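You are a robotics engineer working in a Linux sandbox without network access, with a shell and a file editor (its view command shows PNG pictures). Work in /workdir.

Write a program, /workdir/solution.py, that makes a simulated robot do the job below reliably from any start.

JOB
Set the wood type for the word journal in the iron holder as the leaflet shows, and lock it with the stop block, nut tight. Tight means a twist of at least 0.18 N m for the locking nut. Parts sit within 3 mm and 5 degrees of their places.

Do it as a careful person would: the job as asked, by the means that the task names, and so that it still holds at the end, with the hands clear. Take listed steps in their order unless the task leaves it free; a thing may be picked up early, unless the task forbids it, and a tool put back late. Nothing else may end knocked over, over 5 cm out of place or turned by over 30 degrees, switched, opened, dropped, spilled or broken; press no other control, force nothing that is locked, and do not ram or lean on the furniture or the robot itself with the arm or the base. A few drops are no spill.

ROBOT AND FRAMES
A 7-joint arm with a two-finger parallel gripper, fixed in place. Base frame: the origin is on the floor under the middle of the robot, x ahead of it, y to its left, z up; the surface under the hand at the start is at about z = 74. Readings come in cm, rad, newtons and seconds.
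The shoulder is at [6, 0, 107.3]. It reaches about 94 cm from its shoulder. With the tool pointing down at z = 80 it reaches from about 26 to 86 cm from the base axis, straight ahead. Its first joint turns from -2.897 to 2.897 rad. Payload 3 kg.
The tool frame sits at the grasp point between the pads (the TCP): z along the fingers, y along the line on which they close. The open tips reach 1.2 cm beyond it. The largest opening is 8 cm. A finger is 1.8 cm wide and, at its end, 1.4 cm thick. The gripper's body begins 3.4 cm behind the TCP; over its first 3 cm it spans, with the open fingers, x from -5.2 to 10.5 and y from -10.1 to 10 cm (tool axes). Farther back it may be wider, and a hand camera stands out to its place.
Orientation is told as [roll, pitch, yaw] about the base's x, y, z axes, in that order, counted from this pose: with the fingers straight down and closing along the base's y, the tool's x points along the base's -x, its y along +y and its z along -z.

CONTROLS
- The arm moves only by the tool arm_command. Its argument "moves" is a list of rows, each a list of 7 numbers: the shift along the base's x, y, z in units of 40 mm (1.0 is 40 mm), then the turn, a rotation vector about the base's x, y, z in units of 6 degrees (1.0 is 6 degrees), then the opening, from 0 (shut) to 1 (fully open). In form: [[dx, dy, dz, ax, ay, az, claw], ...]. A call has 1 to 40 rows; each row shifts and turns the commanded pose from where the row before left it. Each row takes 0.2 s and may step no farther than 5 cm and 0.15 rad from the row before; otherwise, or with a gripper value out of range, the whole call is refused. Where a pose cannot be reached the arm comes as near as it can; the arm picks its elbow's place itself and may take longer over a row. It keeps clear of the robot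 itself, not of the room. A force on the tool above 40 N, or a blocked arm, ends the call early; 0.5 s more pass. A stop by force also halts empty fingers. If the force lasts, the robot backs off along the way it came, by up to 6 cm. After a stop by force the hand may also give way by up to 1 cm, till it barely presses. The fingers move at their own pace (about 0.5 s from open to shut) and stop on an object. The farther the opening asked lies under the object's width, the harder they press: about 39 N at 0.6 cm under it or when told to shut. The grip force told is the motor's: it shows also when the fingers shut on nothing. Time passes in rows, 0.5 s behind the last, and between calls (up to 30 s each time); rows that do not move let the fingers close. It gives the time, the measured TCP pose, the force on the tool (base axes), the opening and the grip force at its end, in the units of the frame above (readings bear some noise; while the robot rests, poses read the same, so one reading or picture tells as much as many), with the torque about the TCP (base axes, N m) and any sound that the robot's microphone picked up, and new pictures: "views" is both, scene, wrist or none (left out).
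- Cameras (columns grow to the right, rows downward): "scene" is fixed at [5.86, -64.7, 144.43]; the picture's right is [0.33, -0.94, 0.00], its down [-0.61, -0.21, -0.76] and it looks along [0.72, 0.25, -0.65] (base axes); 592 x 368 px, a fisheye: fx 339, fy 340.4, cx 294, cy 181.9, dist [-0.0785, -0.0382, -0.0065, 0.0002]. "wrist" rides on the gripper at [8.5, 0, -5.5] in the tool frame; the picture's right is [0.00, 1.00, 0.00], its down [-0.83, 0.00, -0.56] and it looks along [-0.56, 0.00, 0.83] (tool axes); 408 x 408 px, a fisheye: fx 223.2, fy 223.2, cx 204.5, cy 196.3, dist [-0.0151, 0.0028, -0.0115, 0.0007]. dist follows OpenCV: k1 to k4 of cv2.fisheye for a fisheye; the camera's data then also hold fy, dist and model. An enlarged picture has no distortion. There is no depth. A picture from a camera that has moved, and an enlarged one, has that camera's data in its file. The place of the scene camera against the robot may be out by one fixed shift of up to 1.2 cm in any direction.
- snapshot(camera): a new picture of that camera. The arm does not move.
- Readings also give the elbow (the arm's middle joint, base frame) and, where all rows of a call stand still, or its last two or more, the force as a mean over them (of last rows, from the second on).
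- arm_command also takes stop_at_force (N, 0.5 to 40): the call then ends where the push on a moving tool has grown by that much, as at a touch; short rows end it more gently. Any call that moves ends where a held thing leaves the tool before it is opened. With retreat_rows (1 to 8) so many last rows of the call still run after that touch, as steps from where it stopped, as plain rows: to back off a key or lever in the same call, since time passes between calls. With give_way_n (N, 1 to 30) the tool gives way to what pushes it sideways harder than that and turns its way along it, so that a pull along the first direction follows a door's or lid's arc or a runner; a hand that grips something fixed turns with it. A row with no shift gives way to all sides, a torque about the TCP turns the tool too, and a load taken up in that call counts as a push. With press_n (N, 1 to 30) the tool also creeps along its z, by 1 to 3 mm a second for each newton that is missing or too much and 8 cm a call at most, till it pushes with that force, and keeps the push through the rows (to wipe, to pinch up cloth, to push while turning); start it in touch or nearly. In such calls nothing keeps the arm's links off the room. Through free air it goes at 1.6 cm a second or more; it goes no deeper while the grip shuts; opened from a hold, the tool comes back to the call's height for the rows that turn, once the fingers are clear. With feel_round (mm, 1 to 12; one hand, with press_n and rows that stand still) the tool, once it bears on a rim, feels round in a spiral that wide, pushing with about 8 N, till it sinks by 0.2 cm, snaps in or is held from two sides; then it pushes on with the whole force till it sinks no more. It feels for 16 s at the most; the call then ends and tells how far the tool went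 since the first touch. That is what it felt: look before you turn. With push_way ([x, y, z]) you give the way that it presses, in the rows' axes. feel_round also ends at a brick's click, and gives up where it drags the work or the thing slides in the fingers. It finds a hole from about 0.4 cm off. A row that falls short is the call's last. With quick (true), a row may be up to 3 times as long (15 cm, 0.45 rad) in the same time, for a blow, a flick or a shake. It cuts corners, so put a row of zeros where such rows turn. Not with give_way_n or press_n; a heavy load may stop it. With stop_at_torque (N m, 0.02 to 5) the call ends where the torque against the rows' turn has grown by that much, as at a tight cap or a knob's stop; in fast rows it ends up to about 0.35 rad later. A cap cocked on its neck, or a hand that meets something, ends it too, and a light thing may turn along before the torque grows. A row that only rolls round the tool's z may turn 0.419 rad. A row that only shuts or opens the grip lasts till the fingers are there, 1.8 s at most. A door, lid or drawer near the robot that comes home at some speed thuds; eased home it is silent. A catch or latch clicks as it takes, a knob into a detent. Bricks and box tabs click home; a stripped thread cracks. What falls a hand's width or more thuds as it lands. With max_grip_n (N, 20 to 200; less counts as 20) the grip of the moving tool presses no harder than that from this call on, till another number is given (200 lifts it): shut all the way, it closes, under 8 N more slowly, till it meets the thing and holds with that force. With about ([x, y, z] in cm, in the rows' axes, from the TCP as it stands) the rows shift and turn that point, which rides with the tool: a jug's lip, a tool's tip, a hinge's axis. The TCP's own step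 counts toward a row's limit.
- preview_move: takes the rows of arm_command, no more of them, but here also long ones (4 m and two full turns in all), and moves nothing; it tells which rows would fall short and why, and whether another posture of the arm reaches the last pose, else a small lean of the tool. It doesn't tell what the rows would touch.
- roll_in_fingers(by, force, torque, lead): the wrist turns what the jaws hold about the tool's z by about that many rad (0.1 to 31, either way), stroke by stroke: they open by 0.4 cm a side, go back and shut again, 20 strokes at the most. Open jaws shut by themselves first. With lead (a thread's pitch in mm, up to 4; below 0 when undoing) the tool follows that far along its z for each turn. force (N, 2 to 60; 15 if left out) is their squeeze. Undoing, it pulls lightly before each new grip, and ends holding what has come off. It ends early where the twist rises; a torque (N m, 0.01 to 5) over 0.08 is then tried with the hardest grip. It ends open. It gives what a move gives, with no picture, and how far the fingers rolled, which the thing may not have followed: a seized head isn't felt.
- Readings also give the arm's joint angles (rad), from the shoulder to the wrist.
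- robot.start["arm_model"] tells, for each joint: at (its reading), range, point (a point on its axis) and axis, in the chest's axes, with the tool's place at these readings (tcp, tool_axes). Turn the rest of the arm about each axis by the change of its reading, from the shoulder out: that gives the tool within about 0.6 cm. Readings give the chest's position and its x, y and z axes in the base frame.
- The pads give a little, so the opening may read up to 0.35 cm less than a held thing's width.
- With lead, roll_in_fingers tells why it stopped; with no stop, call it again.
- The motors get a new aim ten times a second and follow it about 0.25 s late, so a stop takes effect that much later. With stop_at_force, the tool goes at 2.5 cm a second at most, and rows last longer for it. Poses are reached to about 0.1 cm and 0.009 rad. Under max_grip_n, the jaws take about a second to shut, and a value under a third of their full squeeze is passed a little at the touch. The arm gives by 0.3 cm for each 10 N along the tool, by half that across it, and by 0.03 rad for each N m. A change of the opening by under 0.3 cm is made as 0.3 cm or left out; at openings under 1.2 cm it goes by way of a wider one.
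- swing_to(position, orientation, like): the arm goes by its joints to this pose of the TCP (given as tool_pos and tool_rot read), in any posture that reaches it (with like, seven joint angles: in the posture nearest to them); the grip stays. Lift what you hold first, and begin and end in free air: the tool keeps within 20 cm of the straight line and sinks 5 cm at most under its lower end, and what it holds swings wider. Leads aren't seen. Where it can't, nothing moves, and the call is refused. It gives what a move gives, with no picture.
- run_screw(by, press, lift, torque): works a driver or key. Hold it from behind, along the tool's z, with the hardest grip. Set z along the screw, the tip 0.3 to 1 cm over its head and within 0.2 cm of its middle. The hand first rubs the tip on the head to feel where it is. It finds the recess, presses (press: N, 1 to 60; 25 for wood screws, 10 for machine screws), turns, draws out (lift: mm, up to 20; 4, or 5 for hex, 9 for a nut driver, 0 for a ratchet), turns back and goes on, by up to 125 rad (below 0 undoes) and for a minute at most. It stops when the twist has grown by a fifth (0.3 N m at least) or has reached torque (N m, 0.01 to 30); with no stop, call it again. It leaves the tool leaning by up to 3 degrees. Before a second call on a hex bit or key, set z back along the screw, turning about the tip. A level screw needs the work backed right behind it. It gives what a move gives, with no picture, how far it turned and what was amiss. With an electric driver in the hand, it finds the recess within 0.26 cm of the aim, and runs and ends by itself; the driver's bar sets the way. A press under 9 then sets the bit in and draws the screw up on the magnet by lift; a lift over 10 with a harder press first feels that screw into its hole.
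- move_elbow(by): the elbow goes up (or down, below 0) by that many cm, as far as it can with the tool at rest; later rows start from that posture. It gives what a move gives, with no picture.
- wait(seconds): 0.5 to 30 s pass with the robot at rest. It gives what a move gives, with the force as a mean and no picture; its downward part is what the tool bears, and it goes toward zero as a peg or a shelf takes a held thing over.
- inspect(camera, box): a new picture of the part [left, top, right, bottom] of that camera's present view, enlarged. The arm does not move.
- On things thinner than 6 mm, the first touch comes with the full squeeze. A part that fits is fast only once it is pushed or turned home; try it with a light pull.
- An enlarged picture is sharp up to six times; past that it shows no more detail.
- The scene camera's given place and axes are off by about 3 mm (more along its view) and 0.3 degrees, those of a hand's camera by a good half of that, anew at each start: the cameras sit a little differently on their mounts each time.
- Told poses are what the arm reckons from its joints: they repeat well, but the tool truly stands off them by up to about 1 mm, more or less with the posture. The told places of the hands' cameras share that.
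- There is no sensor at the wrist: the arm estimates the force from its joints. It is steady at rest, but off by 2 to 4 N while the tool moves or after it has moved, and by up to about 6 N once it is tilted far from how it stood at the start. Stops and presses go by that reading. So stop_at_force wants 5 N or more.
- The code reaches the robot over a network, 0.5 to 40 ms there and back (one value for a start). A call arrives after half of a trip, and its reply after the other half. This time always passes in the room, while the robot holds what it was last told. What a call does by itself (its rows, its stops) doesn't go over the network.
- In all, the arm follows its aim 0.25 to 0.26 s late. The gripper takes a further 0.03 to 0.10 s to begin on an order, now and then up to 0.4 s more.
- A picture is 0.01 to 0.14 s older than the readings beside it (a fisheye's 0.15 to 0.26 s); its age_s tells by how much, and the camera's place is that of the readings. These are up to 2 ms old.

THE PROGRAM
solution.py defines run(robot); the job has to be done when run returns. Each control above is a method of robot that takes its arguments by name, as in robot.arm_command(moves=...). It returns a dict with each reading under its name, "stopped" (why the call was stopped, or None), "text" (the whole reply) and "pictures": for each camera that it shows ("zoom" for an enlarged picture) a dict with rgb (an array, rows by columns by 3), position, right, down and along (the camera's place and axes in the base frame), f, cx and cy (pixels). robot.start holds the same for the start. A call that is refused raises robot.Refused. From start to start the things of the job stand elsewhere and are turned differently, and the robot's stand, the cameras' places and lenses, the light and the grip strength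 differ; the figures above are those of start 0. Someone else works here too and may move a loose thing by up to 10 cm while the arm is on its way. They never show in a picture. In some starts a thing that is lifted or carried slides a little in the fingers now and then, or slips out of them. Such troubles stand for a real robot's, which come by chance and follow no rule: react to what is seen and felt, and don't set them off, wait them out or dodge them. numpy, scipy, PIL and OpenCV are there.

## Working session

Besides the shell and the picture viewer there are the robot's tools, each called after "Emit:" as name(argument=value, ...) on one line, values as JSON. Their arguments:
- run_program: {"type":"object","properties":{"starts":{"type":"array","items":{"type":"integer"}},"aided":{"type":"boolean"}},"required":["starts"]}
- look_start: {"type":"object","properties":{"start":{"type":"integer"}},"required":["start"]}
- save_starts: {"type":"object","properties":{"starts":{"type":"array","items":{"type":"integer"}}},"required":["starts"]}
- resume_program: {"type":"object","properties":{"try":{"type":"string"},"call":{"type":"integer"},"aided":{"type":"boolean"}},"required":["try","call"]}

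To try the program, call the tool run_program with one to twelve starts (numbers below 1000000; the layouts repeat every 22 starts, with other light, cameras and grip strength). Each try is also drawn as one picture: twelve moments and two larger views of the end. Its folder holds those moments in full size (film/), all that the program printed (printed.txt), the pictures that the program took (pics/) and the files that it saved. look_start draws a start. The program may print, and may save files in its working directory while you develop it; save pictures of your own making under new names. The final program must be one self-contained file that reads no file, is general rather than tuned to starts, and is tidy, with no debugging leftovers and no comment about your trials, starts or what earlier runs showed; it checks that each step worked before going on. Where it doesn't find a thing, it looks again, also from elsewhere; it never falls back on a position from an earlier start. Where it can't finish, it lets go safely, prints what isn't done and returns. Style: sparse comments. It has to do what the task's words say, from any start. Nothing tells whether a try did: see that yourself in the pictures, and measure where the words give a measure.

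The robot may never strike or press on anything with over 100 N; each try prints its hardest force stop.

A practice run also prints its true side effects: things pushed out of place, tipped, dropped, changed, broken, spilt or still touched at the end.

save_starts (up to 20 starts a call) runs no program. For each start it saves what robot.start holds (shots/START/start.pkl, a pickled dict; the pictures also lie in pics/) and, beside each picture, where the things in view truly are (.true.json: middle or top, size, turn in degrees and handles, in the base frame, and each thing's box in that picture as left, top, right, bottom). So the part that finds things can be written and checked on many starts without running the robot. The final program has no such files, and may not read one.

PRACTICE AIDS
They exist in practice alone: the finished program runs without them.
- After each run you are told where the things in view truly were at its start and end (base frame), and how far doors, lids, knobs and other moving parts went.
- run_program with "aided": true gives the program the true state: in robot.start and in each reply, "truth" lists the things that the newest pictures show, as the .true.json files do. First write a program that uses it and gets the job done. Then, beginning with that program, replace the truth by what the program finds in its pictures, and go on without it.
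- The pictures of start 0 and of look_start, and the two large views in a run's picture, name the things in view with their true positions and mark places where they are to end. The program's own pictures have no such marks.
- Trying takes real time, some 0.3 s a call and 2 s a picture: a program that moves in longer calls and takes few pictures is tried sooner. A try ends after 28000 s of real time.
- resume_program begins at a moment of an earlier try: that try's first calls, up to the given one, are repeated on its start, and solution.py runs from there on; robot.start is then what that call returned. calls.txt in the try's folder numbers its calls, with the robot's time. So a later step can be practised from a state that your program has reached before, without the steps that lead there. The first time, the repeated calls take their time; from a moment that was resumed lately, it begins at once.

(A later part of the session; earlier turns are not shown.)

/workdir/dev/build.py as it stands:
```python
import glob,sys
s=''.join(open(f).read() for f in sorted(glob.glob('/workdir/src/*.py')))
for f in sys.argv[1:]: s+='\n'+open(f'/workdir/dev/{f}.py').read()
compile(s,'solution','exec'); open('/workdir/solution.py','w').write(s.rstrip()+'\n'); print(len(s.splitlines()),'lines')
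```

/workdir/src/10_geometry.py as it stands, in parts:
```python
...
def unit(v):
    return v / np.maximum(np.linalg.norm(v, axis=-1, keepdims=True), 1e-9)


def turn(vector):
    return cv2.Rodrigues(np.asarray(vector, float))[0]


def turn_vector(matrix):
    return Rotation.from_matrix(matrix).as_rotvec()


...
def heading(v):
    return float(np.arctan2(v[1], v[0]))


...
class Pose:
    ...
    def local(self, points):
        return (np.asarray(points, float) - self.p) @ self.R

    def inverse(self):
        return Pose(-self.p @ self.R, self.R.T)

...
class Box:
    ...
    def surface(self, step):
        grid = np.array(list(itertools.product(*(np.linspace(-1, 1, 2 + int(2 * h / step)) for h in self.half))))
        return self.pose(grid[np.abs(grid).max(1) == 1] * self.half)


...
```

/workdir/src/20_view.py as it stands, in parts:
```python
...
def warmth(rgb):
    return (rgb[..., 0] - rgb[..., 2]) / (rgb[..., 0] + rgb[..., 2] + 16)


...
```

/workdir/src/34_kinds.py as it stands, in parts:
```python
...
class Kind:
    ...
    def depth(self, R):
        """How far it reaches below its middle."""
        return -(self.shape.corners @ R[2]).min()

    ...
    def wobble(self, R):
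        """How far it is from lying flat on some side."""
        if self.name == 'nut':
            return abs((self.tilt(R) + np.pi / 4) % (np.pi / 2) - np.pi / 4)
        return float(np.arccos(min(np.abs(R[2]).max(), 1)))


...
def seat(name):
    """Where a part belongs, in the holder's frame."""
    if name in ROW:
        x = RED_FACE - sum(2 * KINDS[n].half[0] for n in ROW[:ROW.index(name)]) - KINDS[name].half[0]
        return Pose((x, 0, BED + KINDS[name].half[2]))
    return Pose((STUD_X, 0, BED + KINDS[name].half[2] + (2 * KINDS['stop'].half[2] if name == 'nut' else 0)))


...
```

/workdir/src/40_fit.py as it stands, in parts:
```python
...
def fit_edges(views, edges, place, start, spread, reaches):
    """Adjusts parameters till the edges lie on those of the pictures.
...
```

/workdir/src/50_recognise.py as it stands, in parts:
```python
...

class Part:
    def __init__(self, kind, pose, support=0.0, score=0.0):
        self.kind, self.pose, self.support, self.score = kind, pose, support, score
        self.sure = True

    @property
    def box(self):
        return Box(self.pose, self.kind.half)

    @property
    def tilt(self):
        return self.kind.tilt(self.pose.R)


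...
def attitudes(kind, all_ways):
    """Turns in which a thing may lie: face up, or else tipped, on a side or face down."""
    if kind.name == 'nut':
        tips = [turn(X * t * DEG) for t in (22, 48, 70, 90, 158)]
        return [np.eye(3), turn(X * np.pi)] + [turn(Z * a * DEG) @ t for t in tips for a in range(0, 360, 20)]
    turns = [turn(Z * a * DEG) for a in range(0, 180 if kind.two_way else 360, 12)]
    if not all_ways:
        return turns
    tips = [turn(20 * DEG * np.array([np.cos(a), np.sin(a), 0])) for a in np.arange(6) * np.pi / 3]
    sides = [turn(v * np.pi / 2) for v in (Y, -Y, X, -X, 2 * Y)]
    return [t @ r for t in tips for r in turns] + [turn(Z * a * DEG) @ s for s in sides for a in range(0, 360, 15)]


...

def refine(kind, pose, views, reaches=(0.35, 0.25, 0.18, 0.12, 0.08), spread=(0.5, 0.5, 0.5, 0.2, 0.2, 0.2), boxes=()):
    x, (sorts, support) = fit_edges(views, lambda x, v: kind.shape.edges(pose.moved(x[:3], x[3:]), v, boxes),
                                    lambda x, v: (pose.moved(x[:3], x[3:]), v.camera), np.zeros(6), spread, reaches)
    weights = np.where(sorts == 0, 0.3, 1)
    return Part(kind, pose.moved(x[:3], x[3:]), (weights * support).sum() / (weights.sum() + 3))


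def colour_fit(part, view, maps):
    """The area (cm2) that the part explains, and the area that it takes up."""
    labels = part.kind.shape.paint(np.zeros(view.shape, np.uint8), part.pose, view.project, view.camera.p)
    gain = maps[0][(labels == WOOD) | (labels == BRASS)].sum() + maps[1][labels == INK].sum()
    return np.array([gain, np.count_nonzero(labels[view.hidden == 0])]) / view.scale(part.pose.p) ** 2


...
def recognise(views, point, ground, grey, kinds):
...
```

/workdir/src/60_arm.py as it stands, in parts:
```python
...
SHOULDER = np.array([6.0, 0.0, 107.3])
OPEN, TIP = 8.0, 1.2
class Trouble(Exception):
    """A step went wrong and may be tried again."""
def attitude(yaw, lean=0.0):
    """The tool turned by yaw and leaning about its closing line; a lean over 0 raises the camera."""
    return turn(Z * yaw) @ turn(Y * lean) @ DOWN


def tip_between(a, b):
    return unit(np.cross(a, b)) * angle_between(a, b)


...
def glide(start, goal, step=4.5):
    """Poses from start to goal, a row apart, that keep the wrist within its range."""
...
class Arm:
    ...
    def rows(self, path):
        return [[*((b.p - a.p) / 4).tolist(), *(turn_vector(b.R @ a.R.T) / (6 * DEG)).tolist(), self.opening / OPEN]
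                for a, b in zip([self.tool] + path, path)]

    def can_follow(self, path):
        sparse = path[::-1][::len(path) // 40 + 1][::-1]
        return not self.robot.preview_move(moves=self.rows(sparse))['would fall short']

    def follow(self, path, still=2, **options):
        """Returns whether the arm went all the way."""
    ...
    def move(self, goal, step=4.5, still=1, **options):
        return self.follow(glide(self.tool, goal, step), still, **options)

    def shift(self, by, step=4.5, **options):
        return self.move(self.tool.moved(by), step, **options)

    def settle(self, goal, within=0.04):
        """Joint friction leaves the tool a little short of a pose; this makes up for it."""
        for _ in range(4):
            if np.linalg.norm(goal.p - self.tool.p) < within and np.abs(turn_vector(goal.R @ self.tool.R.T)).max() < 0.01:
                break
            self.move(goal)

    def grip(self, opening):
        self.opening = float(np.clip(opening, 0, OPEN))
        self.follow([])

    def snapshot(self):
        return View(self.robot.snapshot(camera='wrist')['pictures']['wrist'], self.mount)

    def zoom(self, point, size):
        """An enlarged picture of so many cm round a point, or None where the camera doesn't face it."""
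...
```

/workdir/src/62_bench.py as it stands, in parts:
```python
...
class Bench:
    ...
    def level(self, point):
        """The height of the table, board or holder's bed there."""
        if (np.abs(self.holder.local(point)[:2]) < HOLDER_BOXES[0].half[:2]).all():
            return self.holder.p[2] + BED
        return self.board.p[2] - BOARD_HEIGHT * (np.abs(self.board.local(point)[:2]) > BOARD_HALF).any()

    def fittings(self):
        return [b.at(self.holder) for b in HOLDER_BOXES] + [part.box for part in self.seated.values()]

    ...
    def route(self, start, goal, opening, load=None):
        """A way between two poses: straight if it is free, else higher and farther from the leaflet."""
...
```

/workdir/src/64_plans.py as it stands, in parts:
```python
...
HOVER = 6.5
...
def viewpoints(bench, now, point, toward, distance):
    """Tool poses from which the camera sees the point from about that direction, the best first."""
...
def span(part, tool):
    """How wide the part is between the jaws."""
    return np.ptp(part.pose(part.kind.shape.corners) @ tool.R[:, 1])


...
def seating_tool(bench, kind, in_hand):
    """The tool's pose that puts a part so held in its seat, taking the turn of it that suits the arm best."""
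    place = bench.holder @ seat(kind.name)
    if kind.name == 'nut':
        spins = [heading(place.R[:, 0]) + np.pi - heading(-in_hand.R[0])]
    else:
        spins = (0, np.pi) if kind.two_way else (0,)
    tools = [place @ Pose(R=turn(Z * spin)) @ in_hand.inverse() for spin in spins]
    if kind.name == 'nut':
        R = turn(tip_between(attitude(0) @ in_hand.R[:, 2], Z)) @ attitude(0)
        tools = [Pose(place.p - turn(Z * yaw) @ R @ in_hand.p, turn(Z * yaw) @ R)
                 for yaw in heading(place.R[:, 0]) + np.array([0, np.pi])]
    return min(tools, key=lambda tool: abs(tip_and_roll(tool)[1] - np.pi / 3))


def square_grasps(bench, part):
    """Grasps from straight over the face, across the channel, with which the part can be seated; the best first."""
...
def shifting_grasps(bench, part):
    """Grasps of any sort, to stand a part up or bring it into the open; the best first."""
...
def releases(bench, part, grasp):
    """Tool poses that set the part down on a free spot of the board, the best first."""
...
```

```bash
cd /workdir; python3 - <<'EOF'
p='/workdir/src/64_plans.py'; s=open(p).read()
a=s.index("    if kind.name == 'nut':\n        spins = [heading"); b=s.index("    return min(tools, key=lambda tool: abs(tip_and_roll")
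s=s[:a]+'''    spins = np.array([0, np.pi] if kind.two_way else [0])
    if kind.name == 'nut':
        spins = spins + np.pi - heading(in_hand.R[0])
    tools = [place @ Pose(R=turn(Z * spin)) @ in_hand.inverse() for spin in spins]
'''+s[b:]
open(p,'w').write(s)
p='/workdir/src/50_recognise.py'; s=open(p).read()
a=s.index("def refine("); b=s.index("def colour_fit")
s=s[:a]+'''def refine(kind, pose, views, reaches=COARSE + FINE, spread=FREE, boxes=(), axes=np.eye(3)):
    """The part as it fits the pictures; spread is how far it may shift along and turn about the axes."""
    def moved(x):
        return pose.moved(axes @ x[:3], axes @ x[3:])

    x, (sorts, support) = fit_edges(views, lambda x, v: kind.shape.edges(moved(x), v, boxes),
                                    lambda x, v: (moved(x), v.camera), np.zeros(6), spread, reaches)
    weights = np.where(sorts == 0, 0.3, 1)
    return Part(kind, moved(x), (weights * support).sum() / (weights.sum() + 3))


'''+s[b:]
s=s.replace("class Part:","""COARSE, FINE = (0.35, 0.25), (0.18, 0.12, 0.08)
FREE, FLAT = (0.5, 0.5, 0.5, 0.2, 0.2, 0.2), (0.5, 0.5, 0.002, 0.0005, 0.0005, 0.2)


class Part:""")
s=s.replace("        self.sure = True\n","        self.views = []\n")
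open(p,'w').write(s)
EOF
cat > src/70_search.py <<'EOF'
# ---------------------------------------------------------------- looking

class Worker:
    def __init__(self, robot):
        self.arm, self.bench = Arm(robot), Bench()
        self.held = None

    def way_to(self, goal):
        load = self.held.box.surface(1.0) if self.held else None
        return self.bench.route(self.arm.tool, goal, self.arm.width, load)

    def travel(self, goal):
        self.go(self.way_to(goal))

    def go(self, path):
        if not self.arm.follow(path) or np.linalg.norm(self.arm.tool.p - path[-1].p) > 1.0:
            raise Trouble(f"the arm stopped on its way ({self.arm.reading['stopped']})")

    def look(self, point, toward, distance, size):
        for tool in itertools.islice(viewpoints(self.bench, self.arm.tool, point, unit(toward), distance), 12):
            path = self.way_to(tool)
            if self.arm.can_follow(path):
                self.go(path)
                return self.arm.zoom(point, size)
        raise Trouble('no place to look from')

    def fit_holder(self, views, reaches, spread, boxes=()):
        """Corrects the holder's place (x, y, z, yaw) and the camera's mount; returns how well they fit."""
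        holder, mount = self.bench.holder, self.arm.mount

        def place(x, view):
            return holder.moved(holder.R @ x[:3], Z * x[3]), view.told @ mount @ Pose(x[4:7], turn(x[7:]))

        def edges(x, view):
            pose, view.camera = place(x, view)
            return HOLDER.edges(pose, view, boxes)

        x, (sorts, support) = fit_edges(views, edges, place, np.zeros(10), spread, reaches)
        fit = support[sorts != 0].sum() / (np.count_nonzero(sorts) + 10)
        if fit > 0.45:
            self.bench.holder, self.arm.mount = place(x, views[0])[0], mount @ Pose(x[4:7], turn(x[7:]))
        return fit

    def calibrate(self):
        holder, views = self.bench.holder, []
        for x, roll, lean in ((9, 0, 0.4), (9, 1.57, 0), (-8, 1.57, 0), (-8, 0, 0.4), (-8, -1.1, 0)):
            point, R = holder((x, 0, 2)), attitude(heading(holder.R[:, 1]) + roll, lean)
            self.travel(Pose(point - R @ CAMERA(19 * Z), R))
            views.append(self.arm.zoom(point, 11))
        return self.fit_holder(views, (0.5, 0.4, 0.3, 0.2, 0.15, 0.1, 0.1, 0.08),
                               [1, 1, 0.2, 0.05] + [0.15] * 3 + [0.003] * 3)

    def rest(self, part, views):
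        """A part that lies about flat lies quite flat, on the table, the board or the holder's bed."""
        kind, R = part.kind, part.pose.R
        if kind.wobble(R) > 6 * DEG:
            return part
        if kind.name == 'nut' and abs(R[2, 2]) < 0.5:
            R = turn(tip_between(R[:, 2], R[:, 2] * [1, 1, 0])) @ R
        else:
            up = np.abs(R[2]).argmax()
            R = turn(tip_between(R[:, up] * np.sign(R[2, up]), Z)) @ R
        heights = np.array([self.bench.level(part.pose.p + v) for v in (X, Y, -X, -Y)]) + kind.depth(R)
        z = heights[np.abs(heights - part.pose.p[2]).argmin()]
        if abs(z - part.pose.p[2]) > 0.45:
            return part
        sight = part.pose.p - views[-1].camera.p
        p = part.pose.p + sight * (z - part.pose.p[2]) / sight[2]
        return refine(kind, Pose(p, R), views, COARSE[1:] + FINE, FLAT, self.bench.fittings())


EOF
cat > src/80_job.py <<'EOF'
# ---------------------------------------------------------------- handling

CARRY = STUD_TOP + 1.0


class Setter(Worker):
    def choose(self, grasps):
        for grasp in grasps[:12]:
            above = grasp.tool.moved(HOVER * Z)
            if self.arm.can_follow(self.way_to(above) + glide(above, grasp.tool, 1.5)):
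                return grasp
        return None

    def take(self, part, grasp):
        arm, bench = self.arm, self.bench
        self.travel(grasp.tool.moved(HOVER * Z))
        view = arm.zoom(part.pose.p, 8)
        now = refine(part.kind, part.pose, [view], boxes=bench.fittings())
        trace('hover', now.support, now.pose.p - part.pose.p)
        if now.support < 0.45 or np.linalg.norm(now.pose.p - part.pose.p) > 0.8:
            raise Trouble('it no longer lies where it was seen')
        views = part.views + [view]
        now = self.rest(refine(part.kind, part.pose, views, boxes=bench.fittings()), views)
        grasp.tool, part.pose = now.pose @ part.pose.inverse() @ grasp.tool, now.pose
        arm.opening = grasp.opening
        arm.move(grasp.tool.moved(3 * Z), still=2)
        if not arm.move(grasp.tool, 0.5, stop_at_force=10):
            raise Trouble('the fingers met something on their way down')
        arm.settle(grasp.tool, 0.06)
        arm.grip(0)
        trace('gripped', arm.width, span(part, arm.tool), arm.reading['grip_force'], arm.reading['force'])
        if not 2 * part.kind.half.min() - 0.6 < arm.width < span(part, arm.tool) + 0.3:
            raise Trouble('the fingers did not get it')
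        in_hand = arm.tool.inverse() @ part.pose
        self.held = Part(part.kind, in_hand.moved(-Y * in_hand.p[1]))
        bench.loose.remove(part)
        foot = part.pose.p[2] - part.kind.depth(part.pose.R)
        self.go(glide(arm.tool, arm.tool.moved(1.5 * Z), 0.6)
                + glide(arm.tool.moved(1.5 * Z), arm.tool.moved(max(bench.holder.p[2] + CARRY - foot, 2) * Z), 2))

    def let_go(self, play=1.2):
        """Opens the fingers a little and lifts them clear."""
        arm = self.arm
        part = Part(self.held.kind, arm.tool @ self.held.pose)
        arm.grip(arm.width + play)
        self.held = None
        arm.shift(2.5 * Z, 0.8, still=0)
        arm.opening = OPEN
        arm.shift((HOVER - 2.5) * Z, still=2)
        return part

    def restage(self, part):
        """Sets the part down on a free spot, as upright as one grasp allows."""
        arm, bench = self.arm, self.bench
        grasp = self.choose(shifting_grasps(bench, part))
        if grasp is None:
            raise Trouble('the hand has no room to take it')
        trace('shift', grasp.cost, grasp.release, grasp.opening, grasp.tool.R[:, 2])
        spots = list(itertools.islice(releases(bench, part, grasp), 10))
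        self.take(part, grasp)
        for tool in spots:
            above = tool.moved(CARRY * Z)
            path = self.way_to(above)
            if arm.can_follow(path + glide(above, tool, 1.5)):
                break
        self.go(path)
        arm.move(tool.moved(0.8 * Z), 2, still=0)
        arm.move(tool, 0.1, stop_at_force=6)
        trace('put', arm.tool.p - tool.p, arm.reading['force'], arm.reading['stopped'])
        bench.loose.append(self.let_go())

    def measure_held(self):
        """Finds the held part in the fingers and the holder under it."""
        arm, bench, held = self.arm, self.bench, self.held
        tool = arm.tool
        pose = tool @ held.pose
        part = refine(held.kind, pose, [arm.zoom(pose.p, 6)], spread=(0.3, 0.1, 0.15, 0.01, 0.1, 0.01), axes=tool.R)
        trace('in hand', part.support, (tool.inverse() @ part.pose).p, held.pose.p, turn_vector(tool.R.T @ part.pose.R @ pose.R.T @ tool.R) / DEG)
        held.pose = tool.inverse() @ part.pose
        below = bench.holder(seat(held.kind.name).p * X + 2 * Z)
        before = bench.holder
        fit = self.fit_holder([arm.zoom(below, 13)], COARSE + FINE, [0.05, 0.3, 0.002, 0.005] + [1e-5] * 6,
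                              [part.box] + [p.box for p in bench.seated.values()])
        trace('holder', fit, before.local(bench.holder.p), turn_vector(bench.holder.R @ before.R.T) / DEG)

    def seat_held(self):
        arm, bench, kind = self.arm, self.bench, self.held.kind
        foot = seat(kind.name).p[2] - kind.half[2]
        back = -bench.holder.R[:, 0] * (0.3 if kind.name in ROW else 0.0)
        self.travel(seating_tool(bench, kind, self.held.pose).moved(back + (CARRY - foot) * Z))
        self.measure_held()
        goal = seating_tool(bench, kind, self.held.pose)
        over = goal.moved(back + ((RAIL_TOP if kind.name in ROW else STUD_TOP) + 0.3 - foot) * Z)
        arm.move(over, 1.0)
        arm.settle(over)
        trace('over', bench.holder.R.T @ (arm.tool.p - over.p), turn_vector(arm.tool.R @ over.R.T) / DEG, arm.reading['force'])
        if kind.name == 'nut':
            return self.screw_on(goal)
        down = arm.move(goal.moved(back + 0.06 * Z), 0.12, stop_at_force=8)
        trace('down', down, bench.holder.R.T @ (arm.tool.p - goal.p), arm.reading['force'])
        if kind.name in ROW:
            arm.move(goal.moved(0.06 * Z + 0.08 * bench.holder.R[:, 0]), 0.08)
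            trace('slid', bench.holder.R.T @ (arm.tool.p - goal.p), arm.reading['force'])
        part = self.let_go()
        view = arm.zoom(part.pose.p, 8)
        part = refine(kind, bench.holder @ seat(kind.name), [view], boxes=bench.fittings())
        trace('seated', part.support, bench.holder.local(part.pose.p) - seat(kind.name).p, turn_vector(bench.holder.R.T @ part.pose.R) / DEG)
        bench.seated[kind.name] = part

    def screw_on(self, goal):
        arm = self.arm
        down = arm.move(goal, 0.06, stop_at_force=6)
        trace('nut down', down, self.bench.holder.R.T @ (arm.tool.p - goal.p), arm.reading['force'])
        arm.zoom(arm.tool.p, 8)
        for _ in range(4):
            arm.reading = arm.robot.roll_in_fingers(by=25, force=15, torque=0.25, lead=1.0)
            trace('rolled', self.bench.holder.R.T @ (arm.tool.p - goal.p), arm.reading['text'])
            arm.zoom(arm.tool.p, 8)
            if arm.tool.p[2] - goal.p[2] < 0.05:
                break
        self.let_go()
        arm.zoom(goal.p, 8)

    def fit_part(self, name):
        for _ in range(6):
            part = self.locate(name)
            grasp = self.choose(square_grasps(self.bench, part))
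            if grasp is None:
                self.restage(part)
                continue
            trace('square', grasp.cost, grasp.opening)
            self.take(part, grasp)
            return self.seat_held()


EOF
cat > dev/debug.py <<'EOF'
import pickle, traceback
LOG, TRUTH, STATE = [], {}, {}
def trace(*a):
    r = STATE['arm'].reading
    print('%5.1f' % r['t'], *[np.round(x, 2).tolist() if isinstance(x, (float, np.ndarray, list, np.floating)) else x for x in a])
def short(n): return {'flower block':'flower','stop block':'stop','locking nut':'nut'}.get(n) or (n.split()[1].upper() if n.startswith('letter') else n)
def note(r):
    t = r.get('truth') or []
    for x in (t['things'] if isinstance(t, dict) else t): TRUTH[short(x['name'])] = x
class Spy:
    def __init__(s, robot): s.robot, s.start = robot, robot.start; note(s.start)
    def __getattr__(s, name):
        def call(**k):
            r = getattr(s.robot, name)(**k); note(r); STATE['calls'] = STATE.get('calls', 0) + 1
            if name == 'preview_move' and (r['would fall short'] or 'p' not in STATE): STATE['p'] = 1; print('   preview:', repr(r['would fall short'])[:160])
            if r.get('stopped'): print('   stopped:', r['stopped'], r.get('force'))
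            for p in r['pictures'].values():
                a = STATE['arm']; z = dict(p); z.update(tag='%.0f' % a.reading['t'], pose=(a.tool.p, a.tool.R), width=a.width, truth=dict(TRUTH), mount=(a.mount.p, a.mount.R), holder=(STATE['w'].bench.holder.p, STATE['w'].bench.holder.R), grey=STATE['w'].bench.grey); LOG.append(z)
            return r
        return call
def worker(robot):
    w = Setter(Spy(robot)); STATE['arm'] = w.arm; STATE['w'] = w; return w
def save(): pickle.dump(LOG, open('log.pkl', 'wb'))
EOF
cat > dev/aided.py <<'EOF'
def tpose(t): return Pose(t['centre'], turn(Z * t['yaw'] * DEG))
def locate(self, name):
    part = next(p for p in self.bench.loose if p.kind.name == name)
    point = np.array(TRUTH[name]['centre']) if not hasattr(part, 'seen') and hasattr(part, 'truth') else part.pose.p
    view = self.look(point, Z, 19, 8)
    t = TRUTH[name]; point = np.array(t['centre'])
    new = recognise([view], point, t['foot_top_z'][0], self.bench.grey, [KINDS[name]])[0]
    new = self.rest(new, [view]); new.views = [view]
    trace('located', name, new.support, new.pose.p - point, new.tilt / DEG, t['tilt'])
    self.bench.loose.remove(part); self.bench.loose.append(new)
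    return new
Setter.locate = locate
def run(robot):
    w = worker(robot); a, b = w.arm, w.bench
    try:
        c = np.mean([t['centre'] for n, t in TRUTH.items() if n in KINDS], 0); az = heading(c - SHOULDER)
        a.move(Pose([6 + 46 * np.cos(az), 46 * np.sin(az), 112], attitude(az, .1))); v = a.snapshot()
        b.grey = float(np.median(warmth(v.smooth)[20:80, 150:250]))
        b.holder = tpose(TRUTH['iron type holder']); b.holder.p[2] = 74.9
        b.board = tpose(TRUTH['blue project board']); b.board.p[2] = 74.9
        L = tpose(TRUTH['type leaflet']); foot = Pose(L((0, -9.65, -13.25)), L.R @ turn(-X * 20 * DEG))
        b.leaflet = [box(-21.3, 21.3, -0.3, 12, 0, 28.5).at(foot)]
        for n, t in TRUTH.items():
            if n in KINDS: p = Part(KINDS[n], tpose(t)); p.truth = 1; b.loose.append(p)
        trace('calib', w.calibrate(), b.holder.p, a.mount.p)
        for name in STEPS:
            w.fit_part(name)
    except Exception:
        traceback.print_exc(file=__import__('sys').stdout)
    save()
EOF
sed -i "s/return not self.robot.preview_move(moves=self.rows(sparse))\['would fall short'\]/return 'row' not in str(self.robot.preview_move(moves=self.rows(sparse))['would fall short'])[:4]/" src/60_arm.py
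python3 dev/build.py debug aided
python3 - <<'EOF'
import json,glob
import numpy as np
for s in range(22):
    T={}
    for f in glob.glob(f'/workdir/shots/{s}/pics/*.true.json'):
        d=json.load(open(f)); d=d['things'] if isinstance(d,dict) else d
        for t in d: T[t['name']]=t
    print(s,' '.join('%s:%d%s'%(n.split()[1] if n.startswith('letter') else n[:4],np.hypot(t['centre'][0]-6,t['centre'][1]),'/%d'%t['tilt'] if t['tilt'] else '') for n,t in T.items() if 'block' in n or 'nut' in n))
EOF
```

```text
1173 lines
0 j:78 o:68 u:83 r:85 n:76 a:75 l:70 flow:63 stop:77 lock:77
1 j:77 o:64 u:67 r:78 n:73/23 a:55 l:72 flow:50 stop:72 lock:63 e:59
2 j:64 o:65 u:68 r:81 n:68 a:68 l:66 flow:59 stop:72/18 lock:69 e:59 t:62
3 j:75 o:70 u:69 r:84 n:79 a:64 l:75 flow:59/19 stop:84 lock:77 e:64
4 j:74 o:79 u:60 r:89 n:69 a:73 l:78 flow:51 stop:75 lock:73
5 j:63 o:73/18 u:82/90 r:83 n:79 a:77 l:73 flow:44 stop:74 lock:80 e:65
6 j:73 o:74 u:63 r:83 n:72/90 a:63 l:79 flow:43 stop:75 lock:65 t:69
7 j:71 o:67 u:85 r:77 n:71 a:60 l:74 flow:61 stop:78/21 lock:73
8 j:74 o:85 u:60 r:88 n:73 a:77 l:76 flow:50 stop:75 lock:68
9 j:70 o:59 u:72 r:71/24 n:74 a:66 l:63 flow:63 stop:64 e:63
10 j:62 o:56 u:75 r:74 n:66 a:65 l:74 flow:53/22 stop:75/14 lock:66 t:60
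11 j:85/22 o:72 u:72 r:75 n:76 a:59 l:74 flow:59/16 stop:78/21 lock:80 t:65
12 j:55 o:86/25 u:69 r:86 n:67 a:79 l:76 flow:41 stop:70 lock:65 e:58
13 j:57 o:68 u:66 r:80 n:68 a:76/15 l:75 flow:48 stop:76/16 lock:74/90 e:57 t:69
14 j:75 o:67 u:75 r:79 n:79/20 a:62 l:69 flow:69/20 stop:74 lock:72
15 j:81/90 o:73 u:79 r:79 n:78/23 a:64 l:78 flow:61 stop:74 lock:80 t:68
16 j:74 o:76/90 u:78 r:83 n:73 a:67 l:76 flow:52 stop:81 lock:78/48 t:70
17 j:65 o:57 u:76 r:71 n:65 a:65 l:75 flow:52 stop:71/16 lock:70 e:61 t:60
18 j:76 o:53 u:69 r:74/19 n:74/16 a:62 l:70 flow:60 stop:66 lock:65 e:61
19 j:68 o:66 u:72/19 r:87 n:69 a:71 l:73 flow:42 stop:73/16 lock:71 t:69 e:57
20 j:71 o:79 u:78/20 r:87/90 n:75 a:70 l:69 flow:51/19 stop:77 lock:71 t:70 e:62
21 j:59 o:73/20 u:73/13 r:80 n:67 a:82 l:65 flow:49 stop:70 lock:80 e:57
```

Emit:
run_program(starts=[10,2], aided=true)

```text
start 10: the program ran to its end; ended at 2 s after 2 calls; force stops 0; side effects: none; picture: runs/010_start10/film.png
truly, at the start (base frame, cm): letter j block middle [61.3, -29.0, 76.1], turned 17.0 degrees; letter o block middle [58.8, 19.3, 76.1], turned 176.0 degrees; letter u block middle [73.6, -33.5, 76.1], turned 67.0 degrees; letter r block middle [74.5, 30.0, 76.1], turned -101.0 degrees; letter n block middle [72.8, -3.9, 76.1], turned -31.0 degrees; letter a block middle [62.8, 33.4, 75.2], turned -92.0 degrees; letter l block middle [78.7, 14.3, 75.2], turned 99.0 degrees; flower block middle [51.9, -28.1, 75.9], turned 46.0 degrees; stop block middle [78.0, -22.7, 75.6], turned 27.0 degrees; locking nut middle [71.6, 10.5, 75.6], turned -51.0 degrees; letter t block middle [63.5, 18.5, 76.1], turned -90.0 degrees; yellow t-shirt middle [59.3, 50.0, 77.2], its own corners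 (two of the hem, then the upper outer ends) [[51.4, 49.5, 74.1], [58.6, 50.4, 74.1], [64.2, 40.1, 74.1], [53.8, 57.6, 74.1]], the middle of its top edge [67.7, 47.7, 74.5], 20% lying open
truly, at the end (base frame, cm): letter j block middle [61.3, -29.0, 76.1], turned 17.0 degrees; letter o block middle [58.8, 19.3, 76.1], turned 176.0 degrees; letter u block middle [73.6, -33.5, 76.1], turned 67.0 degrees; letter r block middle [74.5, 30.0, 76.1], turned -101.0 degrees; letter n block middle [72.8, -3.9, 76.1], turned -31.0 degrees; letter a block middle [62.8, 33.4, 75.2], turned -92.0 degrees; letter l block middle [78.7, 14.3, 75.2], turned 99.0 degrees; flower block middle [51.9, -28.1, 75.9], turned 46.0 degrees; stop block middle [78.0, -22.7, 75.6], turned 27.0 degrees; locking nut middle [71.6, 10.5, 75.6], turned -51.0 degrees; iron type holder middle [62.5, -1.5, 77.0], turned -90.0 degrees; blue project board middle [64.5, -1.5, 74.4], turned -90.0 degrees; letter t block middle [63.5, 18.5, 76.1], turned -90.0 degrees; letter e block middle [63.5, -21.5, 76.1], turned -90.0 degrees
Traceback (most recent call last):
  File "solution.py", line 1164, in run
    L = tpose(TRUTH['type leaflet']); foot = Pose(L((0, -9.65, -13.25)), L.R @ turn(-X * 20 * DEG))
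              ~~~~~^^^^^^^^^^^^^^^^
KeyError: 'type leaflet'

start 2: the program ran to its end; ended at 17 s after 13 calls; force stops 0; side effects: none; picture: runs/010_start2/film.png
truly, at the start (base frame, cm): letter j block middle [66.1, -22.8, 76.1], turned -172.0 degrees; letter o block middle [65.3, 28.0, 76.1], turned -54.0 degrees; letter u block middle [68.6, -28.1, 76.1], turned 94.0 degrees; letter r block middle [81.3, 30.7, 75.2], turned 73.0 degrees; letter n block middle [74.1, -5.1, 76.1], turned 69.0 degrees; letter a block middle [64.7, 34.4, 76.1], turned -98.0 degrees; letter l block middle [70.8, 14.6, 76.1], turned -58.0 degrees; flower block middle [58.3, -28.8, 76.1], turned -2.0 degrees; stop block middle [77.9, 7.6, 75.5], turned 93.0 degrees; locking nut middle [75.3, 1.4, 75.6], turned -91.0 degrees; iron type holder middle [62.5, 3.5, 77.0], turned -90.0 degrees; blue project board middle [64.5, 3.5, 74.4], turned -90.0 degrees; letter e block middle [63.5, -16.5, 76.1], turned -90.0 degrees; letter t block middle [63.5, 23.5, 76.1], turned -90.0 degrees; type leaflet middle [90.9, 1.7, 87.3], turned -90.0 degrees
truly, at the end (base frame, cm): letter j block middle [66.1, -22.8, 76.1], turned -172.0 degrees; letter o block middle [65.3, 28.0, 76.1], turned -54.0 degrees; letter u block middle [68.6, -28.1, 76.1], turned 94.0 degrees; letter r block middle [81.3, 30.7, 75.2], turned 73.0 degrees; letter n block middle [74.1, -5.1, 76.1], turned 69.0 degrees; letter a block middle [64.7, 34.4, 76.1], turned -98.0 degrees; letter l block middle [70.8, 14.6, 76.1], turned -58.0 degrees; flower block middle [58.3, -28.8, 76.1], turned -2.0 degrees; stop block middle [77.9, 7.6, 75.5], turned 93.0 degrees; locking nut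 middle [75.3, 1.4, 75.6], turned -91.0 degrees; letter t block middle [63.5, 23.5, 76.1], turned -90.0 degrees; iron type holder middle [62.5, 3.5, 77.0], turned -90.0 degrees; blue project board middle [64.5, 3.5, 74.4], turned -90.0 degrees; type leaflet middle [90.9, 1.7, 87.3], turned -90.0 degrees; letter e block middle [63.5, -16.5, 76.1], turned -90.0 degrees
 16.8 calib 0.68 [62.43, 3.47, 74.8] [-0.08, -0.11, 0.05]
Traceback (most recent call last):
  File "solution.py", line 1170, in run
    w.fit_part(name)
    ~~~~~~~~~~^^^^^^
  File "solution.py", line 1109, in fit_part
    part = self.locate(name)
  File "solution.py", line 1148, in locate
    view = self.look(point, Z, 19, 8)
  File "solution.py", line 934, in look
    if self.arm.can_follow(path):
       ~~~~~~~~~~~~~~~~~~~^^^^^^
  File "solution.py", line 663, in can_follow
    return 'row' not in str(self.robot.preview_move(moves=self.rows(sparse))['would fall short'])[:4]
                            ~~~~~~~~~~~~~~~~~~~~~~~^^^^^^^^^^^^^^^^^^^^^^^^^
  File "solution.py", line 1134, in call
    if name == 'preview_move' and (r['would fall short'] or 'p' not in STATE): STATE['p'] = 1; print('   preview:', repr(r['would fall short'])[:160])
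                                   ~^^^^^^^^^^^^^^^^^^^^
KeyError: 'would fall short'
```

```bash
cd /workdir; python3 - <<'EOF'
p='/workdir/src/60_arm.py'; s=open(p).read()
s=s.replace("return 'row' not in str(self.robot.preview_move(moves=self.rows(sparse))['would fall short'])[:4]","return 'would fall short' not in self.robot.preview_move(moves=self.rows(sparse))")
open(p,'w').write(s)
p='/workdir/dev/debug.py'; s=open(p).read()
s=s.replace("(r['would fall short'] or 'p' not in STATE): STATE['p'] = 1; print('   preview:', repr(r['would fall short'])[:160])","('would fall short' in r or 'p' not in STATE): STATE['p'] = 1; print('   preview:', repr(r['text'])[:200])")
open(p,'w').write(s)
p='/workdir/dev/aided.py'; s=open(p).read()
s=s.replace("        L = tpose(","        a.move(Pose([6 + 50 * np.cos(az), 50 * np.sin(az), 112], attitude(az, -.4))); a.snapshot()\n        L = tpose(")
open(p,'w').write(s)
EOF
sed -i 's/\[1, 1, 0.2, 0.05\] + \[0.15\]/[1, 1, 0.002, 0.05] + [0.15]/' src/70_search.py; python3 dev/build.py debug aided
```

```text
1174 lines
```

Emit:
run_program(starts=[10,2], aided=true)

```text
start 10: the program ran to its end; ended at 4 s after 4 calls; force stops 0; side effects: none; picture: runs/011_start10/film.png
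truly, at the start (base frame, cm): letter j block middle [61.3, -29.0, 76.1], turned 17.0 degrees; letter o block middle [58.8, 19.3, 76.1], turned 176.0 degrees; letter u block middle [73.6, -33.5, 76.1], turned 67.0 degrees; letter r block middle [74.5, 30.0, 76.1], turned -101.0 degrees; letter n block middle [72.8, -3.9, 76.1], turned -31.0 degrees; letter a block middle [62.8, 33.4, 75.2], turned -92.0 degrees; letter l block middle [78.7, 14.3, 75.2], turned 99.0 degrees; flower block middle [51.9, -28.1, 75.9], turned 46.0 degrees; stop block middle [78.0, -22.7, 75.6], turned 27.0 degrees; locking nut middle [71.6, 10.5, 75.6], turned -51.0 degrees; letter t block middle [63.5, 18.5, 76.1], turned -90.0 degrees; yellow t-shirt middle [59.3, 50.0, 77.2], its own corners (two of the hem, then the upper outer ends) [[51.4, 49.5, 74.1], [58.6, 50.4, 74.1], [64.2, 40.1, 74.1], [53.8, 57.6, 74.1]], the middle of its top edge [67.7, 47.7, 74.5], 20% lying open
truly, at the end (base frame, cm): letter j block middle [61.3, -29.0, 76.1], turned 17.0 degrees; letter o block middle [58.8, 19.3, 76.1], turned 176.0 degrees; letter u block middle [73.6, -33.5, 76.1], turned 67.0 degrees; letter r block middle [74.5, 30.0, 76.1], turned -101.0 degrees; letter n block middle [72.8, -3.9, 76.1], turned -31.0 degrees; letter a block middle [62.8, 33.4, 75.2], turned -92.0 degrees; letter l block middle [78.7, 14.3, 75.2], turned 99.0 degrees; flower block middle [51.9, -28.1, 75.9], turned 46.0 degrees; stop block middle [78.0, -22.7, 75.6], turned 27.0 degrees; locking nut middle [71.6, 10.5, 75.6], turned -51.0 degrees; iron type holder middle [62.5, -1.5, 77.0], turned -90.0 degrees; blue project board middle [64.5, -1.5, 74.4], turned -90.0 degrees; letter t block middle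 [63.5, 18.5, 76.1], turned -90.0 degrees; letter e block middle [63.5, -21.5, 76.1], turned -90.0 degrees
Traceback (most recent call last):
  File "solution.py", line 1165, in run
    L = tpose(TRUTH['type leaflet']); foot = Pose(L((0, -9.65, -13.25)), L.R @ turn(-X * 20 * DEG))
              ~~~~~^^^^^^^^^^^^^^^^
KeyError: 'type leaflet'

start 2: the program ran to its end; ended at 36 s after 26 calls; force stops 0; side effects: none; picture: runs/011_start2/film.png
truly, at the start (base frame, cm): letter j block middle [66.1, -22.8, 76.1], turned -172.0 degrees; letter o block middle [65.3, 28.0, 76.1], turned -54.0 degrees; letter u block middle [68.6, -28.1, 76.1], turned 94.0 degrees; letter r block middle [81.3, 30.7, 75.2], turned 73.0 degrees; letter n block middle [74.1, -5.1, 76.1], turned 69.0 degrees; letter a block middle [64.7, 34.4, 76.1], turned -98.0 degrees; letter l block middle [70.8, 14.6, 76.1], turned -58.0 degrees; flower block middle [58.3, -28.8, 76.1], turned -2.0 degrees; stop block middle [77.9, 7.6, 75.5], turned 93.0 degrees; locking nut middle [75.3, 1.4, 75.6], turned -91.0 degrees; iron type holder middle [62.5, 3.5, 77.0], turned -90.0 degrees; blue project board middle [64.5, 3.5, 74.4], turned -90.0 degrees; letter e block middle [63.5, -16.5, 76.1], turned -90.0 degrees; letter t block middle [63.5, 23.5, 76.1], turned -90.0 degrees; type leaflet middle [90.9, 1.7, 87.3], turned -90.0 degrees
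truly, at the end (base frame, cm): letter j block middle [65.4, -20.2, 76.1], turned -161.0 degrees; letter o block middle [65.3, 28.0, 76.1], turned -54.0 degrees; letter u block middle [68.6, -28.1, 76.1], turned 94.0 degrees; letter r block middle [81.3, 30.7, 75.2], turned 73.0 degrees; letter n block middle [74.1, -5.1, 76.1], turned 69.0 degrees; letter a block middle [64.7, 34.4, 76.1], turned -98.0 degrees; letter l block middle [70.8, 14.6, 76.1], turned -58.0 degrees; flower block middle [58.3, -28.8, 76.1], turned -2.0 degrees; stop block middle [77.9, 7.6, 75.5], turned 93.0 degrees; locking nut middle [75.3, 1.4, 75.6], turned -91.0 degrees; letter e block middle [63.5, -16.5, 76.1], turned -90.0 degrees; iron type holder middle [62.5, 3.5, 77.0], turned -90.0 degrees; blue project board middle [64.5, 3.5, 74.4], turned -90.0 degrees; type leaflet middle [90.9, 1.7, 87.3], turned -90.0 degrees; brown muslin middle [56.0, -48.3, 76.6], its own corners [[53.9, -48.8, 74.1], [57.5, -56.0, 74.8], [53.3, -42.4, 79.5], [59.2, -36.4, 74.1]], 13% lying open; letter t block middle [63.5, 23.5, 76.1], turned -90.0 degrees
 18.6 calib 0.69 [62.44, 3.48, 74.9] [-0.08, -0.08, -0.03]
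   preview: 'every row is in reach'
 21.8 located J 0.83 [0.0, 0.01, -0.05] 0.0 0
 21.8 square 0.06 4.97
 27.1 hover 0.94 [-0.08, -0.03, 0.01]
 32.3 gripped 3.31 3.38 34.1 [1.7, -0.9, 1.1]
   stopped: stopped in row 4: the held thing left the tool; the commanded pose is now the measured one [0.0, -0.4, 0.4]
Traceback (most recent call last):
  File "solution.py", line 1171, in run
    w.fit_part(name)
    ~~~~~~~~~~^^^^^^
  File "solution.py", line 1116, in fit_part
    return self.seat_held()
           ~~~~~~~~~~~~~~^^
  File "solution.py", line 1073, in seat_held
    self.travel(seating_tool(bench, kind, self.held.pose).moved(back + (CARRY - foot) * Z))
    ~~~~~~~~~~~^^^^^^^^^^^^^^^^^^^^^^^^^^^^^^^^^^^^^^^^^^^^^^^^^^^^^^^^^^^^^^^^^^^^^^^^^^^^
  File "solution.py", line 925, in travel
    self.go(self.way_to(goal))
    ~~~~~~~^^^^^^^^^^^^^^^^^^^
  File "solution.py", line 929, in go
    raise Trouble(f"the arm stopped on its way ({self.arm.reading['stopped']})")
<run_path>.Trouble: the arm stopped on its way (stopped in row 4: the held thing left the tool; the commanded pose is now the measured one)
```

```bash
cd /workdir; ls runs/011_start2/film runs/011_start2/pics; cat runs/011_start2/calls.txt | tail -12
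```

```text
runs/011_start2/film:
00_0s.png
01_6s.png
02_6s.png
03_11s.png
04_11s.png
05_19s.png
06_19s.png
07_27s.png
08_27s.png
09_32s.png
10_32s.png
11_36s.png

runs/011_start2/pics:
000_scene.json
000_scene.png
000_wrist.json
000_wrist.png
002_wrist.json
002_wrist.png
004_wrist.json
004_wrist.png
007_zoom.json
007_zoom.png
009_zoom.json
009_zoom.png
012_zoom.json
012_zoom.png
014_zoom.json
014_zoom.png
017_zoom.json
017_zoom.png
020_zoom.json
020_zoom.png
024_zoom.json
024_zoom.png
15 18.9 s preview_move
16 21.8 s arm_command
17 21.8 s inspect
18 22.5 s preview_move
19 27.1 s arm_command
20 27.1 s inspect
21 28.3 s arm_command
22 30.2 s arm_command
23 31.2 s arm_command
24 32.3 s arm_command
25 34.2 s arm_command
26 35.5 s arm_command
```

View /workdir/runs/011_start2/film.png

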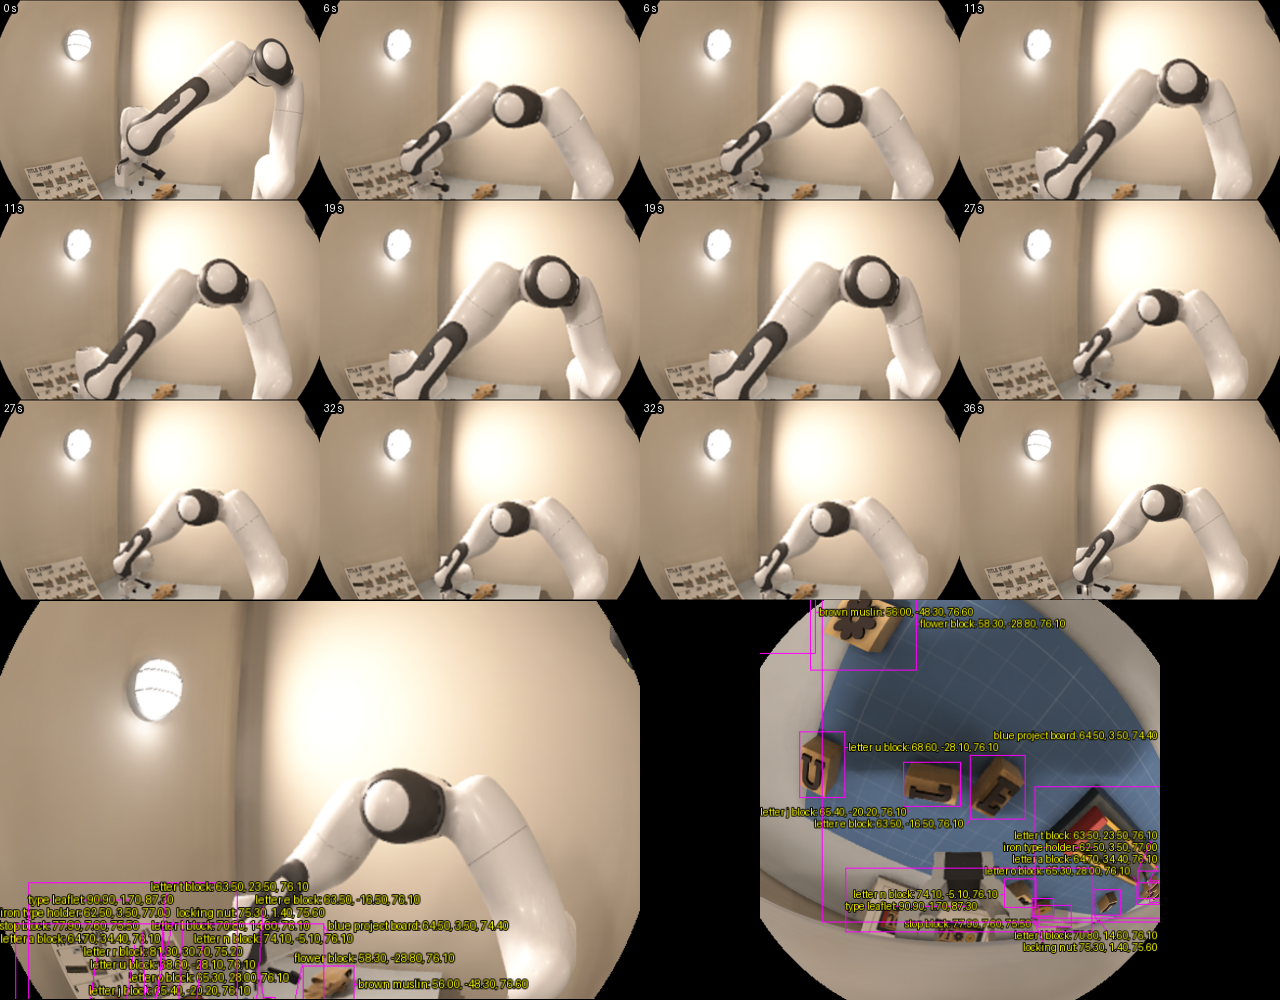

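```bash
cd /workdir; python3 - <<'EOF'
p='/workdir/src/80_job.py'; s=open(p).read()
a=s.index("    def fit_part(")
s=s[:a]+'''    def recover(self):
        arm = self.arm
        if self.held:
            self.bench.loose.append(Part(self.held.kind, arm.tool @ self.held.pose))
            self.held = None
        arm.grip(OPEN)
        arm.shift(3 * Z)

    def fit_part(self, name):
        for _ in range(8):
            try:
                part = self.locate(name)
                grasp = self.choose(square_grasps(self.bench, part))
                if grasp is None:
                    self.restage(part)
                    continue
                trace('square', grasp.cost, grasp.opening)
                self.take(part, grasp)
                return self.seat_held()
            except Trouble as trouble:
                print(f'{name}: {trouble}')
                self.recover()


'''
open(p,'w').write(s)
p='/workdir/dev/aided.py'; s=open(p).read()
s=s.replace("L = tpose(TRUTH['type leaflet']);","L = tpose(TRUTH['type leaflet']) if 'type leaflet' in TRUTH else b.holder @ Pose((0, 28.2, 12.4));")
s=s.replace("        a.move(Pose([6 + 50 * np.cos(az), 50 * np.sin(az), 112], attitude(az, -.4))); a.snapshot()\n","")
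s=s.replace("    point = np.array(TRUTH[name]['centre']) if not hasattr(part, 'seen') and hasattr(part, 'truth') else part.pose.p\n","    self.arm.snapshot(); point = np.array(TRUTH[name]['centre']); part.pose.p = point\n")
open(p,'w').write(s)
EOF
python3 dev/build.py debug aided
```

```text
1185 lines
```

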